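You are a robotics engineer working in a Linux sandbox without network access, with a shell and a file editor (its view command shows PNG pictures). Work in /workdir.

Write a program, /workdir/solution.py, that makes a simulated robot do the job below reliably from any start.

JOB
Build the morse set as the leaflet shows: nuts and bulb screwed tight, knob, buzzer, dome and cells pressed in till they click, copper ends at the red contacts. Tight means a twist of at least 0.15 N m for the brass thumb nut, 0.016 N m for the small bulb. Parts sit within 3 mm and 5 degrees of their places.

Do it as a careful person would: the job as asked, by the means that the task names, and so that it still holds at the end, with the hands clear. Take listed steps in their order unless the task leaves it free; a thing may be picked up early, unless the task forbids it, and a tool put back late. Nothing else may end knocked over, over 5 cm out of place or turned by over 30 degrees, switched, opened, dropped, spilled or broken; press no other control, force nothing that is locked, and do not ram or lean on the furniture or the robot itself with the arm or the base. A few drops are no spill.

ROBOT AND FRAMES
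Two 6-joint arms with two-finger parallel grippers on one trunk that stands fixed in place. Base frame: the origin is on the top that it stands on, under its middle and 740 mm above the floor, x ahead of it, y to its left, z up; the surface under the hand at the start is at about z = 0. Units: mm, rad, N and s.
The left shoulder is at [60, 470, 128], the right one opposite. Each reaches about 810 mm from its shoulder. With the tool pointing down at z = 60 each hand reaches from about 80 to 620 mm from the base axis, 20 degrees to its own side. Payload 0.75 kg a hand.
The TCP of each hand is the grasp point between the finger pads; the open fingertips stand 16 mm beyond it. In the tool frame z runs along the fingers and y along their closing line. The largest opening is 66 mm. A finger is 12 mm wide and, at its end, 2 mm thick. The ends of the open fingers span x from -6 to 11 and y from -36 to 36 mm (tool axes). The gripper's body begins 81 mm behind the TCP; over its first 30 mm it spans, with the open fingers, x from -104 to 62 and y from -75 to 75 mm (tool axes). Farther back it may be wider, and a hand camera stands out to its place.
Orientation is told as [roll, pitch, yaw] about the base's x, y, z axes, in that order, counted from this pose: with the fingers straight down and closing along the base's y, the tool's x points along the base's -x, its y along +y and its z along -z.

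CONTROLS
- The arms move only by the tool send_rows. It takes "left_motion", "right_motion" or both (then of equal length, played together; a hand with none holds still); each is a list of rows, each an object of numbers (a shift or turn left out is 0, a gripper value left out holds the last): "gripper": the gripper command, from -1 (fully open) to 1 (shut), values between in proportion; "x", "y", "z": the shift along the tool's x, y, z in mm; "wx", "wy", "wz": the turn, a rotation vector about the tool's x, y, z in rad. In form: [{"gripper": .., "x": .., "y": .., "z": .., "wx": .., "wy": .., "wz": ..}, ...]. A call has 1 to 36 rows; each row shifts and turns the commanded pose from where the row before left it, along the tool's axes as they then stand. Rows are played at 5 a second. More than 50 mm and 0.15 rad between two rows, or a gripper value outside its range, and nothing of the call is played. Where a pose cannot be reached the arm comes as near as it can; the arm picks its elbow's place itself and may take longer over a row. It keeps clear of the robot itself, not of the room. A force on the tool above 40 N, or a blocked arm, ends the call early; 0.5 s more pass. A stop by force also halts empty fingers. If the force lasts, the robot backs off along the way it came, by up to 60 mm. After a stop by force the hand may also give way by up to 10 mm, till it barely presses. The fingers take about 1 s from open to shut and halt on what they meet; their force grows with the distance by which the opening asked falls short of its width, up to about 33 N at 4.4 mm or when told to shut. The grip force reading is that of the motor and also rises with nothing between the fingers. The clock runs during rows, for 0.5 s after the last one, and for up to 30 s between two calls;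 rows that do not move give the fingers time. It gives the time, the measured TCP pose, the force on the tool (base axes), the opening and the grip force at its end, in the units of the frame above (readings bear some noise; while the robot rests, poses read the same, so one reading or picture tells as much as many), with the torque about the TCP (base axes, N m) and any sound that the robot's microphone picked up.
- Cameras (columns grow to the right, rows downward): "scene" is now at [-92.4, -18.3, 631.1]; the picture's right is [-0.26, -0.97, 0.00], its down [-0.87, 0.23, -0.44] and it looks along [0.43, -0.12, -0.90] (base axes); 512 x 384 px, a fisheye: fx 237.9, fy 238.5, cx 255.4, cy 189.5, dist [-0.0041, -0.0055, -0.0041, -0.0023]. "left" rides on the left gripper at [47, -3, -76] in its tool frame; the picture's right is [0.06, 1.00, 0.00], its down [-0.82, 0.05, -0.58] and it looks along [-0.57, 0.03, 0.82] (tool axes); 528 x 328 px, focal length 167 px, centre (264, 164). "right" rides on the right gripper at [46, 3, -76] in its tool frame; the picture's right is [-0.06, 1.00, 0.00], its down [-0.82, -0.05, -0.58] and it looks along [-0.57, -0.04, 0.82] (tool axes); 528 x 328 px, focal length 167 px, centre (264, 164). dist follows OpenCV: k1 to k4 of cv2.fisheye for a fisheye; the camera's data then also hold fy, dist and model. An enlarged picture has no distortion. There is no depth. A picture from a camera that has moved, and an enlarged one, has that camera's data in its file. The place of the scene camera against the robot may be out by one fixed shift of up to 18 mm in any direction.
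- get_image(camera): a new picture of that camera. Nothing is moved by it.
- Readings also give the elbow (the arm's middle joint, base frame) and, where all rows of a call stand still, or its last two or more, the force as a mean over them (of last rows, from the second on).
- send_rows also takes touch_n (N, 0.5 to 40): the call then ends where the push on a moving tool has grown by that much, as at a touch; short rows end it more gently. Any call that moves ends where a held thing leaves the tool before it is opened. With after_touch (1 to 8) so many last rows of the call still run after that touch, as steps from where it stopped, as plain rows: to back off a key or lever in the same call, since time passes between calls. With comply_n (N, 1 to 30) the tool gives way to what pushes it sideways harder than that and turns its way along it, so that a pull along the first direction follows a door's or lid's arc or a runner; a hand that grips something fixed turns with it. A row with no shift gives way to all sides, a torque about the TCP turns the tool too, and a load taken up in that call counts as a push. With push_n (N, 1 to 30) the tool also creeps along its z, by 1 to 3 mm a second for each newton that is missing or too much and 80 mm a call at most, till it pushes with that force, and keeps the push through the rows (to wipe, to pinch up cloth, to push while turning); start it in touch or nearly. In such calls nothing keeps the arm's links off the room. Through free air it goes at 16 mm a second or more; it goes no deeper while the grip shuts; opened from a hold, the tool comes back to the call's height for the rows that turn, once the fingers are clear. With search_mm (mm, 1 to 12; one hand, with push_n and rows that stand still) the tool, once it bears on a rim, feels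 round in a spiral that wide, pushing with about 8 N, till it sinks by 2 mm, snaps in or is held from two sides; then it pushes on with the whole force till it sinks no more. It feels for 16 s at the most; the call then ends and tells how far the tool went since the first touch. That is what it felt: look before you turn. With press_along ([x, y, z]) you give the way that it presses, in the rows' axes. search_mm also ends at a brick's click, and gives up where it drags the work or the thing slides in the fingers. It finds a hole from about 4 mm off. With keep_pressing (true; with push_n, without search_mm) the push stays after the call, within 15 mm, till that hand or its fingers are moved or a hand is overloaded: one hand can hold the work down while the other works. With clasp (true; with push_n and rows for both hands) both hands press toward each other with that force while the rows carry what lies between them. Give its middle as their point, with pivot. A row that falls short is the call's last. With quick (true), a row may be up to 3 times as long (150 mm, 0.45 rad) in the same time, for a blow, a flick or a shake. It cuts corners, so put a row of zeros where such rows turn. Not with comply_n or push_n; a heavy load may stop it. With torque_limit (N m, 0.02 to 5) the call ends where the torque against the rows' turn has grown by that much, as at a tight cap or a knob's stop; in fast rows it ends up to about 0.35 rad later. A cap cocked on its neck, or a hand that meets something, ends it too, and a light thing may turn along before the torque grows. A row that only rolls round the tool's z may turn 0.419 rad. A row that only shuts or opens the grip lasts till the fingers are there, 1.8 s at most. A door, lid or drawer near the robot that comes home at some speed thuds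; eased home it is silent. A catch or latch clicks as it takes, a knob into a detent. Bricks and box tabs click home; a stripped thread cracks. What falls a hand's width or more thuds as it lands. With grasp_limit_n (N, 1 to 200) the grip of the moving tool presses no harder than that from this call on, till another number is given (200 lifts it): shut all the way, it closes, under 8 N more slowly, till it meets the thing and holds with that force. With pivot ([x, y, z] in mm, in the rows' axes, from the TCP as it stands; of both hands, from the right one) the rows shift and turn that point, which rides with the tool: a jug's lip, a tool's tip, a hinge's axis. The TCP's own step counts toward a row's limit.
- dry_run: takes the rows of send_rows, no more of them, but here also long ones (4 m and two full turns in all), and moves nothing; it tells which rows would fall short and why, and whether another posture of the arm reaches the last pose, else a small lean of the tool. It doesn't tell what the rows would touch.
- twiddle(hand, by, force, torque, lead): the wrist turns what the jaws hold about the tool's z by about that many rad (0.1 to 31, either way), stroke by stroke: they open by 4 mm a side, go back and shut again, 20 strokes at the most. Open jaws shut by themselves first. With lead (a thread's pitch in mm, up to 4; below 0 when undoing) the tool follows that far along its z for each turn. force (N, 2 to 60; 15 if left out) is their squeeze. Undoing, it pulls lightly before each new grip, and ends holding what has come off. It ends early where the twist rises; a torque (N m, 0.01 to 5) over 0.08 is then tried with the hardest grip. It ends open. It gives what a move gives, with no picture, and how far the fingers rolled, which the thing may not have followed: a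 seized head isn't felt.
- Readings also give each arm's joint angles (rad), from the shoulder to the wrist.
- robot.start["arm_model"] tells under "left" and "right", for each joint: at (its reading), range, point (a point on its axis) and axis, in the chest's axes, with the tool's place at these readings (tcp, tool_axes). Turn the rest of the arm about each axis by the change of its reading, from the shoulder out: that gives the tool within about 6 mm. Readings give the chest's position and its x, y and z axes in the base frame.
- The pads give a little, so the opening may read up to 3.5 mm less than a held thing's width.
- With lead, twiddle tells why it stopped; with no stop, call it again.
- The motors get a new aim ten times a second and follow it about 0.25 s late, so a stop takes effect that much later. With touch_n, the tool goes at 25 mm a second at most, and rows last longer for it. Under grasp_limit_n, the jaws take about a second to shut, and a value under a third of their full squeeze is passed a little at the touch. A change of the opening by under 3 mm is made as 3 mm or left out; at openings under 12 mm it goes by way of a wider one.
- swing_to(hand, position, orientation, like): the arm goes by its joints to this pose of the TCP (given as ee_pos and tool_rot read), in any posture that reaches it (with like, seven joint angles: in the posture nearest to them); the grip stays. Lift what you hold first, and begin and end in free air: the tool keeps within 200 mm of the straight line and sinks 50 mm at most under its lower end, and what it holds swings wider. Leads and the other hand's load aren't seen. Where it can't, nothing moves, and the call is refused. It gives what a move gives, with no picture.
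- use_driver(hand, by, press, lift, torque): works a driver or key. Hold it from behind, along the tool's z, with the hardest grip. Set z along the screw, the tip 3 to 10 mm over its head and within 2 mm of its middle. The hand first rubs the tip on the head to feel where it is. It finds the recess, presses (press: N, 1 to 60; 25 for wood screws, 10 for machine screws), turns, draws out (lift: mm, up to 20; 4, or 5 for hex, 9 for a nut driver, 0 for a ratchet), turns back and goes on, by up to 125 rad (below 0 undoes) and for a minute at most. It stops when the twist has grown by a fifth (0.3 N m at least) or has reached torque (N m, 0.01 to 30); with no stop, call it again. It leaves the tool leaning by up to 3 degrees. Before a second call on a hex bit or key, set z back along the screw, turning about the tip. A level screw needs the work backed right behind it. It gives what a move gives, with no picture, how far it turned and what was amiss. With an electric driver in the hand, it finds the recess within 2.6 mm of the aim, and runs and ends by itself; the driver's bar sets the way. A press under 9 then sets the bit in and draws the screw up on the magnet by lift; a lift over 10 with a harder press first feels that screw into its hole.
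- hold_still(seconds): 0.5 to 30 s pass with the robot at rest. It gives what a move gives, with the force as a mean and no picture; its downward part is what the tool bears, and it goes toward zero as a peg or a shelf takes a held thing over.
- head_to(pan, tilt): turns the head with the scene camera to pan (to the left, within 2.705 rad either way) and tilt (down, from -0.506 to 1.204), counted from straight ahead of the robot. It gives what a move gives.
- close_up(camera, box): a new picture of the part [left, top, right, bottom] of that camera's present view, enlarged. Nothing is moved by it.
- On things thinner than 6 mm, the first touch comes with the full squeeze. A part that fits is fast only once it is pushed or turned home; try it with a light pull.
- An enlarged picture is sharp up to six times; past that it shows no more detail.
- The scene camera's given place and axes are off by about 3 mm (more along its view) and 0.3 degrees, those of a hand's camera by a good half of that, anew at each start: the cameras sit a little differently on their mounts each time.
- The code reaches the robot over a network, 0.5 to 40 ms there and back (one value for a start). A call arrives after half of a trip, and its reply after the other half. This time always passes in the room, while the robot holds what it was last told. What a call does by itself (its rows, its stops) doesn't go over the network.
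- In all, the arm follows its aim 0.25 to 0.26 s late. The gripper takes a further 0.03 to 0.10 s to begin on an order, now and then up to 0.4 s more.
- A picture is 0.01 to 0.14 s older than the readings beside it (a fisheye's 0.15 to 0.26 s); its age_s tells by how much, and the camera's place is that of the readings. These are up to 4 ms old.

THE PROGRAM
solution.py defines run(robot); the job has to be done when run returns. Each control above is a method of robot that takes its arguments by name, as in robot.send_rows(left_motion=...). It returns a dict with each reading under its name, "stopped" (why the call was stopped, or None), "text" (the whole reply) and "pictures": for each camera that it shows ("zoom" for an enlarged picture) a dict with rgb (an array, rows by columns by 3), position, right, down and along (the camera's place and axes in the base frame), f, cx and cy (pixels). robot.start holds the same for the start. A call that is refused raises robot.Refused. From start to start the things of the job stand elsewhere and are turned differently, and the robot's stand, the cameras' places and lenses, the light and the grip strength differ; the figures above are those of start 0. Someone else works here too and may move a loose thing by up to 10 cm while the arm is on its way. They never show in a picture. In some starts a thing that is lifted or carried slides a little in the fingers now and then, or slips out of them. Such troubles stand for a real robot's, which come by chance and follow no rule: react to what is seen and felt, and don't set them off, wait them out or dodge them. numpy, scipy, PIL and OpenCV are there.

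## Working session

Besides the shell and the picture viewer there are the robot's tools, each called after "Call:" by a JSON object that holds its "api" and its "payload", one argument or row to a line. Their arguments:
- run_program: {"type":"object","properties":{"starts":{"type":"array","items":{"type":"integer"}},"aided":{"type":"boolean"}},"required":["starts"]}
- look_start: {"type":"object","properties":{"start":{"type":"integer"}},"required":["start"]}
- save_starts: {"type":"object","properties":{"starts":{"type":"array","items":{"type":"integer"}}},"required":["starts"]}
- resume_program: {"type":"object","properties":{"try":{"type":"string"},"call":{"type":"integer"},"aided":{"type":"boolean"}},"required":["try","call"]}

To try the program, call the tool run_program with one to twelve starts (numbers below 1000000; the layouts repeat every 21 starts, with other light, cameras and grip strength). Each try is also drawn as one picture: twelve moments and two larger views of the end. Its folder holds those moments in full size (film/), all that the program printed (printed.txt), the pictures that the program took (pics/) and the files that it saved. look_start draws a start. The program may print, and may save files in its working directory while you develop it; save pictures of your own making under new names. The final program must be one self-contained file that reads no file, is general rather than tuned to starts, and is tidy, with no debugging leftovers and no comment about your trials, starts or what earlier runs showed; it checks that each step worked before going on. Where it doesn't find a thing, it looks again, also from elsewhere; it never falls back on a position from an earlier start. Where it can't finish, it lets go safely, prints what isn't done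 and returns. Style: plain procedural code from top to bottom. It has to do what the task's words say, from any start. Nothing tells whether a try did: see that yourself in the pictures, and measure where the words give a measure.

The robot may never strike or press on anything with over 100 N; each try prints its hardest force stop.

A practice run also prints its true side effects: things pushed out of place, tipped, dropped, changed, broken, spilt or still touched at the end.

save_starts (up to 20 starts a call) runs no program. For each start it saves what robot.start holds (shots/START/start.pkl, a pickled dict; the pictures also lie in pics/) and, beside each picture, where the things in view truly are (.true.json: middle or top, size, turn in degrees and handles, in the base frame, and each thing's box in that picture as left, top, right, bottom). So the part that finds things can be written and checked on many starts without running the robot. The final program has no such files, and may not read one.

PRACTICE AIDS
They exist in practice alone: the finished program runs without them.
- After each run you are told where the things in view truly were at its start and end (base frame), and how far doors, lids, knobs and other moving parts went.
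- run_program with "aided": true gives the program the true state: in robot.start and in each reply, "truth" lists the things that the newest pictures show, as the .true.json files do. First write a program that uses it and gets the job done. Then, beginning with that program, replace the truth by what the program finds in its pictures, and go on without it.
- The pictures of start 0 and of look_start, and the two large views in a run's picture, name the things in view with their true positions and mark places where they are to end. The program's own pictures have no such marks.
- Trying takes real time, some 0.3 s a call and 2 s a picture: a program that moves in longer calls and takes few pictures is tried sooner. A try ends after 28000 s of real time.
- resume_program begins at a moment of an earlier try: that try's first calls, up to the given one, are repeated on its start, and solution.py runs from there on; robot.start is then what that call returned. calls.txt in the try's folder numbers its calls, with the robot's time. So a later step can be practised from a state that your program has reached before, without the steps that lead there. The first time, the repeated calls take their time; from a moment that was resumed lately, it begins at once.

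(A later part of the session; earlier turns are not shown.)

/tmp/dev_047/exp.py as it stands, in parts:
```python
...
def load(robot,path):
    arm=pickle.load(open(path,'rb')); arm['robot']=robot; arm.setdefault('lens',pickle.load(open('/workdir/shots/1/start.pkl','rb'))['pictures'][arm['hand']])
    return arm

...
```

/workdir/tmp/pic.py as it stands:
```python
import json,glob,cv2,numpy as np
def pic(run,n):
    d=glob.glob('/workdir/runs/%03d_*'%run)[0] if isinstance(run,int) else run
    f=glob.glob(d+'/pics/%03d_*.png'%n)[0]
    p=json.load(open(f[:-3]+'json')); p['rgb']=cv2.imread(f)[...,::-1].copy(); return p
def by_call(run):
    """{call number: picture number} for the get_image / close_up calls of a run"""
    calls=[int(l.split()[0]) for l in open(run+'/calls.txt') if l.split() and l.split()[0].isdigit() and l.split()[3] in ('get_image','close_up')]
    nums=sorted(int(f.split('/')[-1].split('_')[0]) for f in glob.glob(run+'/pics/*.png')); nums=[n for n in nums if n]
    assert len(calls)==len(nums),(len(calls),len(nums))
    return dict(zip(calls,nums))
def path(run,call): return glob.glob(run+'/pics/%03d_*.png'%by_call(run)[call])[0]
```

```bash
cd /workdir && cat dev/vis.py; cat tmp/x_drop.py; cat tmp/ed.py; cat tmp/res.sh
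```

```text
import numpy as np
import cv2
from scipy.optimize import linprog
from scipy.spatial import ConvexHull
from scipy.spatial.transform import Rotation


# ---------------------------------------------------------------- poses

def pose(position=(0, 0, 0), rotation=None):
    T = np.eye(4)
    T[:3, 3] = position
    if rotation is not None:
        T[:3, :3] = rotation if np.ndim(rotation) == 2 else Rotation.from_rotvec(rotation).as_matrix()
    return T


def inverse(T):
    return pose(-T[:3, :3].T @ T[:3, 3], T[:3, :3].T)


def apply(T, points):
    return np.asarray(points, float) @ T[:3, :3].T + T[:3, 3]


def nudged(T, step):
    """The pose after a shift and a turn (six numbers) along its own axes."""
    return T @ pose(step[:3], step[3:])


def gap(A, B):
    """The step that takes pose A to pose B."""
    D = inverse(A) @ B
    return np.r_[D[:3, 3], Rotation.from_matrix(D[:3, :3]).as_rotvec()]


def carried(T):
    """Turns a small step of one frame into the step of a frame that is fixed to it at T."""
    back = T[:3, :3].T
    return np.block([[back, back @ np.cross(np.eye(3), T[:3, 3]).T], [np.zeros((3, 3)), back]])


def unit(v):
    v = np.asarray(v, float)
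    return v / np.maximum(np.linalg.norm(v, axis=-1, keepdims=True), 1e-12)


def camera_pose(picture):
    axes = np.column_stack([picture['right'], picture['down'], picture['along']])
    return pose(picture['position'], Rotation.from_matrix(axes).as_matrix())


# ---------------------------------------------------------------- shapes made of convex solids

COLOURS = {'wood': (178, 127, 72), 'table': (168, 148, 108), 'grey': (152, 154, 153), 'brass': (180, 136, 36),
           'dark': (55, 54, 52), 'black': (15, 15, 15), 'white': (220, 214, 202), 'red': (168, 35, 31),
           'green': (55, 95, 52), 'blue': (44, 70, 126), 'copper': (160, 94, 54), 'glass': (210, 204, 186),
           'any': (0, 0, 0)}
MATERIALS = list(COLOURS)
PALETTE = np.array(list(COLOURS.values()), float)
ANY, BRASS, DARK, BLACK, GLASS = (MATERIALS.index(name) for name in ('any', 'brass', 'dark', 'black', 'glass'))


def solid(material, corners, trust=1.0, creases=False):
    """A convex solid with its faces and with points all along its edges."""
    corners = np.asarray(corners, float)
    hull = ConvexHull(corners)
    planes = hull.equations
    pairs = [(a, b) for a in range(len(planes)) for b in hull.neighbors[a]
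             if a < b and planes[a, :3] @ planes[b, :3] < 1 - 1e-7]
    ends = np.array([sorted(set(hull.simplices[a]) & set(hull.simplices[b])) for a, b in pairs])
    order = np.lexsort(ends.T)
    ends, pairs = ends[order], np.array(pairs)[order]
    start, span = corners[ends[:, 0]], corners[ends[:, 1]] - corners[ends[:, 0]]
    count = np.ceil(np.linalg.norm(span, axis=1) / 0.937).astype(int)
    edge = np.repeat(np.arange(len(ends)), count)
    part = np.concatenate([(np.arange(n) + 0.5) / n for n in count])
    normals = planes[pairs[edge]][:, :, :3]
    middle = (corners.min(0) + corners.max(0)) / 2
    return {'material': MATERIALS.index(material), 'trust': trust, 'planes': np.unique(planes.round(6), axis=0),
            'middle': middle, 'radius': np.linalg.norm(corners - middle, axis=1).max(), 'corners': corners,
            'points': start[edge] + part[:, None] * span[edge], 'tangents': unit(span)[edge], 'normals': normals,
            'sharp': creases & ((normals[:, 0] * normals[:, 1]).sum(1) < 0.75)}


def box(material, xs, ys, zs, **options):
    return solid(material, [(x, y, z) for x in xs for y in ys for z in zs], **options)


def lathe(material, profile, at=(0, 0), sides=40, **options):
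    """A turned solid about an upright axis; the profile lists (radius, height)."""
    turn = np.arange(sides) * 2 * np.pi / sides
    grow = 2 / (1 + np.cos(np.pi / sides))
    return solid(material, [(at[0] + grow * r * np.cos(a), at[1] + grow * r * np.sin(a), z)
                            for r, z in profile for a in turn], **options)


def disc(material, radius, z, at=(0, 0), **options):
    return lathe(material, [(radius, z - 0.02), (radius, z + 0.02)], at, **options)


def wire(material, path, z, radius):
    solids = []
    for a, b in zip(path, path[1:]):
        side = unit([a[1] - b[1], b[0] - a[0], 0])
        ring = [radius * (np.cos(t) * side + (0, 0, np.sin(t))) for t in np.arange(8) * np.pi / 4]
        solids.append(solid(material, [np.r_[end, z] + r for end in (a, b) for r in ring]))
    return solids


def placed(shape, T, trust):
    """The shape at this pose, as a piece of a larger shape."""
    return [solid(MATERIALS[s['material']], apply(T, s['corners']), trust * s['trust'], s['sharp'].any()) for s in shape]


def corners_of(shape, T):
    return apply(T, np.concatenate([s['corners'] for s in shape]))


def middle_of(shape, T):
    corners = corners_of(shape, np.eye(4))
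    return apply(T, (corners.min(0) + corners.max(0)) / 2)


def cast_rays(bodies, rays):
    """For rays from the camera: depth, material and solid of the first hit among (shape, pose) pairs."""
    depth = np.full(len(rays), np.inf)
    material = np.full(len(rays), ANY)
    owner = np.full(len(rays), -1)
    for shape, T in bodies:
        eye, way = inverse(T)[:3, 3], rays @ T[:3, :3]
        heading = unit(way)
        for s in shape:
            to = s['middle'] - eye
            near = np.flatnonzero(to @ to - (heading @ to) ** 2 < s['radius'] ** 2)
            if not len(near):
                continue
            slope = way[near] @ s['planes'][:, :3].T
            slope[np.abs(slope) < 1e-12] = 1e-12
            t = -(s['planes'][:, :3] @ eye + s['planes'][:, 3]) / slope
            enter, leave = np.where(slope < 0, t, 0).max(1), np.where(slope > 0, t, np.inf).min(1)
            hit = (enter < leave) & (enter < depth[near])
            depth[near[hit]], material[near[hit]], owner[near[hit]] = enter[hit], s['material'], id(s)
    return depth, material, owner


# ---------------------------------------------------------------- fitting a shape to pictures

def project(picture, points):
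    return picture['f'] * points[..., :2] / np.maximum(points[..., 2:], 1e-6) + (picture['cx'], picture['cy'])


def rays_at(picture, pixels):
    flat = (np.asarray(pixels, float) - (picture['cx'], picture['cy'])) / picture['f']
    return np.concatenate([flat, np.ones_like(flat[..., :1])], -1)


def colours_at(picture, pixels):
    if 'smooth' not in picture:
        picture['smooth'] = cv2.GaussianBlur(picture['rgb'].astype(np.float32), (0, 0), 0.6)
    return cv2.remap(picture['smooth'], (pixels - 0.5).astype(np.float32), None, cv2.INTER_LINEAR,
                     borderMode=cv2.BORDER_REPLICATE)


def contrast(a, b):
    """The step from colour a to colour b, as brightness and two hues, whatever the light."""
    return (b - a) / (a + b + 30) @ np.array([[0.33, 1, -0.5], [0.34, 0, 1], [0.33, -1, -0.5]], np.float32)


def outline(picture, shape, T, others=(), spacing=4.0):
    """Points on the shape's edges that this picture should show, with the colour step across each."""
    eye = inverse(T)[:3, 3]
    chosen = []
    for number, s in enumerate(shape):
        if s['trust'] > 0:
            facing = np.einsum('nij,nj->ni', s['normals'], eye - s['points']) > 0
            keep = np.flatnonzero((facing[:, 0] != facing[:, 1]) | (s['sharp'] & facing[:, 0]))
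            chosen.append(np.column_stack([s['points'][keep], s['tangents'][keep],
                                           np.tile((number, s['trust']), (len(keep), 1)), keep]))
    chosen = np.concatenate(chosen)
    seen = apply(T, chosen[:, :3])
    pixels = project(picture, seen)
    along = project(picture, seen + 0.1 * chosen[:, 3:6] @ T[:3, :3].T) - pixels
    size = picture['rgb'].shape[1::-1]
    keep = np.flatnonzero((seen[:, 2] > 15) & (pixels > 4).all(1) & (pixels < np.subtract(size, 4)).all(1)
                          & (np.linalg.norm(along, axis=1) > 0.02 * picture['f'] / np.abs(seen[:, 2])))
    across = unit(along)[:, ::-1] * (1, -1)
    cells = np.column_stack([pixels // spacing, chosen[:, 6], chosen[:, 2] // 1.5])[keep]
    keep = keep[np.unique(cells, axis=0, return_index=True)[1]]
    chosen, seen, pixels, across = chosen[keep], seen[keep], pixels[keep], across[keep]
    reach = np.maximum(1.0, 0.25 * picture['f'] / seen[:, 2:]) * across
    rays = rays_at(picture, np.concatenate([pixels - reach, pixels + reach, pixels]))
    depth, material, owner = (v.reshape(3, -1) for v in cast_rays([(shape, T), *others], rays))
    own = owner[:2] == np.array([id(s) for s in shape])[chosen[:, 6].astype(int)]
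    alike = material[0] == material[1]
    keep = own.any(0) & (depth[2] > seen[:, 2] - 1.0) & (own.all(0) | ~alike)
    step = contrast(PALETTE[material[0]], PALETTE[material[1]])
    step[(material[:2] == BRASS).any(0), 0] *= 0.4
    step[alike | np.isin(material[:2], (ANY, GLASS)).any(0)] = 0
    return {'points': chosen[keep, :3], 'pixels': pixels[keep], 'across': across[keep], 'step': unit(step[keep]),
            'trust': chosen[keep, 7] * np.where(alike[keep], 0.5, 1), 'solid': chosen[keep, 6].astype(int),
            'index': chosen[keep, 8].astype(int), 'depth': seen[keep, 2]}


def edge_strength(change, step):
    expected = step.any(-1)
    return np.where(expected, (change * step).sum(-1), np.linalg.norm(change, axis=-1))


def find_edges(picture, marks, reach):
    """For each outline point: how far across the picture's edge lies (pixels), and how clear it is."""
    offsets = np.arange(-np.ceil(reach) - 3, np.ceil(reach) + 3.1, 0.5)
    line = marks['pixels'][:, None] + offsets[:, None] * marks['across'][:, None]
    side = marks['across'][:, None, ::-1] * (1, -1)
    profile = sum(colours_at(picture, line + k * side) for k in (-1, 0, 1)) / 3
    before, after = profile[:, :-4], profile[:, 4:]
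    strength = edge_strength(contrast(before, after), marks['step'][:, None])
    steep = strength * (before + after + 30).mean(-1)
    offsets = offsets[2:-2]
    peak = (steep[:, 1:-1] >= steep[:, :-2]) & (steep[:, 1:-1] > steep[:, 2:])
    merit = peak * np.tanh(strength[:, 1:-1] / 0.25) * np.exp(-0.7 * (offsets[1:-1] / reach) ** 2)
    best, row = merit.argmax(1) + 1, np.arange(len(merit))
    low, mid, high = (steep[row, best + k] for k in (-1, 0, 1))
    shift = offsets[best] + 0.25 * np.clip((high - low) / np.maximum(2 * mid - low - high, 1e-6), -1, 1)
    return shift, np.clip((strength[row, best] - 0.025) / 0.08, 0, 1) * (merit.max(1) > 0)


def edge_slopes(picture, marks, T):
    """How each outline point moves across its edge for each of the six steps of the pose."""
    seen = apply(T, marks['points'])
    lean = -(marks['across'] * seen[:, :2]).sum(1) / seen[:, 2]
    pull = (np.column_stack([marks['across'], lean]) * picture['f'] / seen[:, 2:]) @ T[:3, :3]
    return np.column_stack([pull, np.cross(marks['points'], pull)])


def fit_shape(pictures, shape, guess, spread, others=(), reaches=(4, 2, 1, 0.6, 0.6), start=None):
    """Fits a shape's pose in the camera's frame to pictures from one place.

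    spread is the covariance of the guess; reaches are the search widths in mm.
    Gives the pose, the share of its outline that was found, and the fit's information matrix."""
    T = guess if start is None else start
    prior = np.linalg.inv(spread)
    share, information = 0.0, np.zeros((6, 6))
    for reach in reaches:
        slopes, shifts, weights, noise, width, trust = [], [], [], [], [], []
        for picture in pictures:
            marks = outline(picture, shape, T, others)
            if len(marks['points']):
                scale = picture['f'] / marks['depth']
                pixels = max(1.5, reach * np.median(scale))
                shift, clear = find_edges(picture, marks, pixels)
                slopes.append(edge_slopes(picture, marks, T))
                shifts.append(shift)
                weights.append(clear * marks['trust'])
                trust.append(marks['trust'])
                noise.append(np.hypot(0.45, 0.12 * scale))
                width.append(np.full(len(shift), pixels))
        if not slopes:
            return T, 0.0, information
        J, shift, weight, noise, width, trust = map(np.concatenate, (slopes, shifts, weights, noise, width, trust))
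        step, offset = np.zeros(6), gap(guess, T)
        for soften in (1.0, 0.7, 0.5, 0.35, 0.25, 0.2):
            scale = np.maximum(noise, soften * width)
            w = weight / (1 + ((shift - J @ step) / scale) ** 2) ** 2 / (2 * np.maximum(noise, 0.1 * width)) ** 2
            information = J.T @ (w[:, None] * J)
            step = np.linalg.solve(information + prior, J.T @ (w * shift) - prior @ offset)
        share = ((weight > 0.3 * trust) * trust * (np.abs(shift - J @ step) < 2.2 * noise)).sum() / trust.sum()
        T = nudged(T, step)
    return T, share, information


def slide_shape(picture, shape, T, reach, others=(), stride=1.5):
    """The pose after the shift across the view, of up to reach pixels, that fits best; and its score."""
    marks = outline(picture, shape, T, others)
    if len(marks['points']) < 8:
        return T, 0.0
    some = np.linspace(0, len(marks['points']) - 1, min(250, len(marks['points']))).astype(int)
    grid = np.arange(-reach, reach + 0.1, stride)
    shifts = np.stack(np.meshgrid(grid, grid), -1).reshape(-1, 2)
    at, across = marks['pixels'][some, None] + shifts, 1.3 * stride * marks['across'][some, None]
    change = contrast(colours_at(picture, at - across), colours_at(picture, at + across))
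    score = marks['trust'][some] @ np.tanh(edge_strength(change, marks['step'][some, None]) / 0.2)
    middle = marks['pixels'][some].mean(0)
    turn = np.cross(unit(rays_at(picture, middle)), unit(rays_at(picture, middle + shifts[score.argmax()])))
    return pose(rotation=turn) @ T, score.max() / marks['trust'][some].sum()


import pickle, random
def truth_now(robot, arm):
    r = robot.get_image(camera='scene')
    return r.get('truth')

def run(robot):
    scene = {'place': np.array([170.0, 0, -np.pi / 2]), 'leaflet': pose((400, 0, 0)), 'trays': [], 'loose': [],
             'fitted': {}, 'seats': dict(SEATS)}
    arms = [new_arm(robot, hand, scene) for hand in HANDS]
    rnd = random.Random(int(robot.start['left_ee_pos'][0] * 10))
    survey(arms)
    global send
    plain = send
    for name in ['cell 1', 'dome', 'bulb', 'buzzer', 'cell 2', 'knob', 'nut 1', 'nut 2', 'spacer', 'strip']:
        try:
            arm = fetch(arms, name, 0)
            def dropping(arm, rows, **o):
                k = rnd.randrange(0, max(1, len(rows) - 6))
                rows[k].update(jaws(arm['width'] + 8))
                note('DROP', name, k, len(rows))
                return plain(arm, rows, **o)
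            send = dropping
            try:
                travel(arm, holding_at(arm, board_pose(scene['place']) @ arm['errand']['seat'], 45))
            finally:
                send = plain
                arm['held'] = arm['errand'] = None
        except Trouble as t:
            note('TROUBLE', name, t)
            for arm in arms: after_stop(arm); arm['held'] = arm['errand'] = None
    for arm in arms: park(arm)
    tr = truth_now(robot, arms[0])
    Z = scene_pictures(robot)
    data = {'truth': tr, 'zooms': Z, 'looks': [], 'scene': scene}
    things = tr['things'] if isinstance(tr, dict) else tr
    for t in sorted(things, key=lambda t: t['centre'][1]):
        if t['name'] in ('spacer block', 'brass strip', 'brass thumb nut', 'round cell', 'key knob', 'buzzer', 'small bulb', 'lamp dome'):
            print(t['name'], t['centre'], 'tilt', t['tilt'], end='; ')
            arm = arms[int(t['centre'][1] < -20)]
            try:
                take_over(arms, arm)
                for yaw in (0, -0.8, 0.8, -1.6, 1.6):
                    path = route(arm, pointing_down(np.array(t['centre']) + (0, 0, 72), yaw), 110)
                    if path is not None: break
                else: continue
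                follow(arm, path, 66)
                p = photograph(arm, np.array(t['centre']) + np.array([(a, b, 0) for a in (-15, 15) for b in (-15, 15)]) * (6 if 'strip' in t['name'] else 1), 38)
                data['looks'].append({'truth': t, 'picture': p, 'camera': camera_at(arm), 'mount': arm['mount'], 'width': arm['width']})
            except Trouble as e:
                note('TROUBLE', e); after_stop(arm)
    pickle.dump(data, open('drop.pkl', 'wb'))
def sub(f,a,b,n=1):
    f='/workdir/dev/'+f+'.py'; s=open(f).read(); assert a in s,(f,a); open(f,'w').write(s.replace(a,b,n))
def fn(f,name,new):
    """replace a whole top-level function (new may be '' or hold several)"""
    import re
    f='/workdir/dev/'+f+'.py'; s=open(f).read()
    m=re.search(r'^def %s\(.*?(?=^\S|\Z)'%name,s,flags=re.M|re.S); assert m,name
    open(f,'w').write((s[:m.start()]+(new.strip('\n')+'\n\n\n' if new else '')+s[m.end():]).rstrip('\n')+'\n')
#!/bin/bash
# res.sh RUNDIR_PREFIX STEP: dev build that resumes from the dump before STEP
d=$(ls -d /workdir/runs/$1*|head -1)
python /workdir/dev/build.py dev >/dev/null
cat >> /workdir/solution.py <<EOT
def run(robot):
    build(load(robot,'$d/$2.pkl'))
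EOT
grep "STEP" $d/log.txt | tr -d ' ' | grep "STEP$2"
```

```bash
cd /workdir && rm -rf /tmp/dev_048 && cp -r dev /tmp/dev_048 && python - <<'E'
import pickle,glob,numpy as np
s=pickle.load(open(sorted(glob.glob('shots/*/start.pkl'))[0],'rb'))
m=s['arm_model']['left']
np.set_printoptions(precision=1,suppress=True)
print(np.array(m['point'])); print(np.array(m['tcp'])); print(np.round(m['axis'],2)); print(m['at'])
print(np.linalg.norm(np.array(m['point'])-m['tcp'],axis=1))
E
cat tmp/f5.py; cat tmp/d2.py | head -40; ls runs | tail -22
```

```text
[[ 60.  470.  -48. ]
 [ 60.  470.    0. ]
 [ 60.  470.    0. ]
 [158.6 273.7 212.9]
 [245.7 100.5 262. ]
 [289.2  13.9 286.5]
 [288.3  15.5 181.8]]
[287.6  17.   86.8]
[[ 0.   0.  -1. ]
 [ 0.9  0.5  0. ]
 [ 0.   0.   0. ]
 [ 0.9  0.5  0. ]
 [-0.4  0.9 -0.2]
 [ 0.9  0.5 -0. ]
 [ 0.  -0.   1. ]]
[1.10514, 0.60528, 0.0, 0.7175, 0.0007, 1.83678, 1.09886]
[524.6 514.3 514.3 313.7 198.6 199.7  95. ]
# offline finder vs truth for runs: leaflet + parts
import sys,time,os,glob,json,re; sys.path[:0]=['/workdir/dev','/workdir/tmp']; os.chdir('/workdir/tmp')
from job import *
from pic import pic
import find
LOGS=[]
find.note=lambda *a: LOGS.append(a)
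NAMES={'spacer':'spacer block','strip':'brass strip','nut':'brass thumb nut','cell':'round cell','knob':'key knob','buzzer':'buzzer','bulb':'small bulb','dome':'lamp dome'}
def truth(run):
    n=int(re.search(r'start(\d+)',run).group(1))%21
    d=json.load(open('/workdir/shots/%d/pics/000_scene.true.json'%n))
    return d['things'] if isinstance(d,dict) else d
def zooms(run):
    Z=[pic(run,int(f.split("/")[-1][:3])) for f in sorted(glob.glob(run+"/pics/*zoom.png"))[:3]]
    for z in Z: z['pose']=camera_pose(z)
    return Z
if __name__=='__main__':
  for s in sys.argv[1:]:
   for run in sorted(glob.glob('/workdir/runs/'+s)):
    Z=zooms(run); tr=truth(run); LOGS.clear()
    scene={'place':np.array([170.0,0,-np.pi/2]),'leaflet':pose((400,0,0)),'loose':[],'fitted':{},'trays':[],'mistakes':[]}; t0=time.time()
    find_board(scene,Z); t1=time.time(); find_parts(scene,Z,map(kind,SEATS))
    L=[t for t in tr if 'leaflet' in t['name']]
    c=apply(scene['leaflet'],(96.5,0,0))
    print(run[-11:],'t %.1f %.1f'%(t1-t0,time.time()-t1),'leaflet err',(c[:2]-L[0]['centre'][:2]).round(0) if L else None, round(np.degrees(heading(scene['leaflet']))-L[0]['yaw']-90,1) if L else None, end=' | ')
    for a in LOGS:
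        if a[0]=='light': print(a[1].round(2),end=' ')
        if a[0]=='scene':
            d=min((np.hypot(*(a[3][:2]-t['centre'][:2])) for t in tr if t['name']==NAMES[a[1]]),default=-1)
            print('%s %.2f%s'%(a[1],a[2],'' if d<14 else ' !!%.0f'%d),end=' ')
    print('n',len(scene['loose']))
# hand-camera recognise on the dropped parts
import sys,glob,pickle,os,time; sys.path[:0]=['/workdir/dev','/workdir/tmp']; os.chdir('/workdir/tmp')
from job import *
from f5 import NAMES
from multiprocessing import Pool
SORT={v:k for k,v in NAMES.items()}
only=sys.argv[1].split(',') if len(sys.argv)>1 else list(NAMES)
def one(a):
    f,i=a; d=pickle.load(open(f,'rb')); l=d['looks'][i]; t=l['truth']; sort=SORT[t['name']]; shape=SHAPES[sort]
    p=l['picture']; p['pose']=l['camera']; sc=d['scene']; sc['loose']=[]
    around=obstacles(sc)+[(finger_shape(l['width']),l['camera']@inverse(l['mount']))]
    yaw=np.radians(t['yaw']+(90 if sort=='cell' else 0)+3)
    guess=pose(np.array(t['centre'])+(3,-3,2),(0,0,yaw))@pose(-middle_of(shape,np.eye(4)))
    t0=time.time(); m,T=recognise([p],sort,guess,around,14,8); dt=time.time()-t0
    tilt=np.degrees(np.arccos(np.clip(T[2,2],-1,1))); e=middle_of(shape,T)-t['centre']
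    im=cv2.resize(p['rgb'],None,fx=1.5,fy=1.5,interpolation=cv2.INTER_CUBIC); tc=inverse(p['pose'])
    for q in outline(p,shape,tc@T,[(b,tc@U) for b,U in around])['pixels']:
        x,y=(q*1.5).astype(int); im[y,x]=(0,255,0); im[y,x+1]=(0,255,0)
    c=(project(p,apply(tc,t['centre']))*1.5).astype(int); h=220 if sort in('spacer','strip') else 130 if sort in ('cell','dome') else 110
    im=cv2.resize(cv2.getRectSubPix(im,(2*h,2*h),(float(c[0]),float(c[1]))),(220,220),interpolation=cv2.INTER_AREA)
    tag='%s.%d'%(f.split('start')[1].split('/')[0],i)
    cv2.putText(im,'%s %d/%d %.2f'%(tag,tilt,t['tilt'],m),(2,14),0,.5,(255,255,0),1)
    return sort,tag,m,tilt,t['tilt'],e,dt,im
jobs=[]
for f in sorted(glob.glob('/workdir/runs/047_*/drop.pkl')):
    jobs+=[(f,i) for i,l in enumerate(pickle.load(open(f,'rb'))['looks']) if SORT[l['truth']['name']] in only]
R=sorted(Pool(2).map(one,jobs),key=lambda r:r[0]); last=None; ims=[]
for sort,tag,m,tilt,tt,e,dt,im in R:
    if sort!=last: print('\n'+sort,'%.1fs'%dt,end=': '); last=sort
    print('%s %.2f %d/%d(%.0f,%.0f,%.0f)'%(tag,m,tilt,tt,*e),end=' | ')
    if abs(tilt-tt*(sort!="cell"))>8: ims.append(im[...,::-1])
print()
while len(ims)%6: ims.append(0*ims[0])
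cv2.imwrite('a.png',np.vstack([np.hstack(ims[i:i+6]) for i in range(0,len(ims),6)]))
044_start5
044_start6
044_start7
044_start8
044_start9
045_start13
045_start14
045_start15
045_start16
045_start17
045_start18
045_start19
045_start21
045_start29
045_start30
046_start14
047_start10
047_start12
047_start2
047_start3
047_start5
047_start6
```

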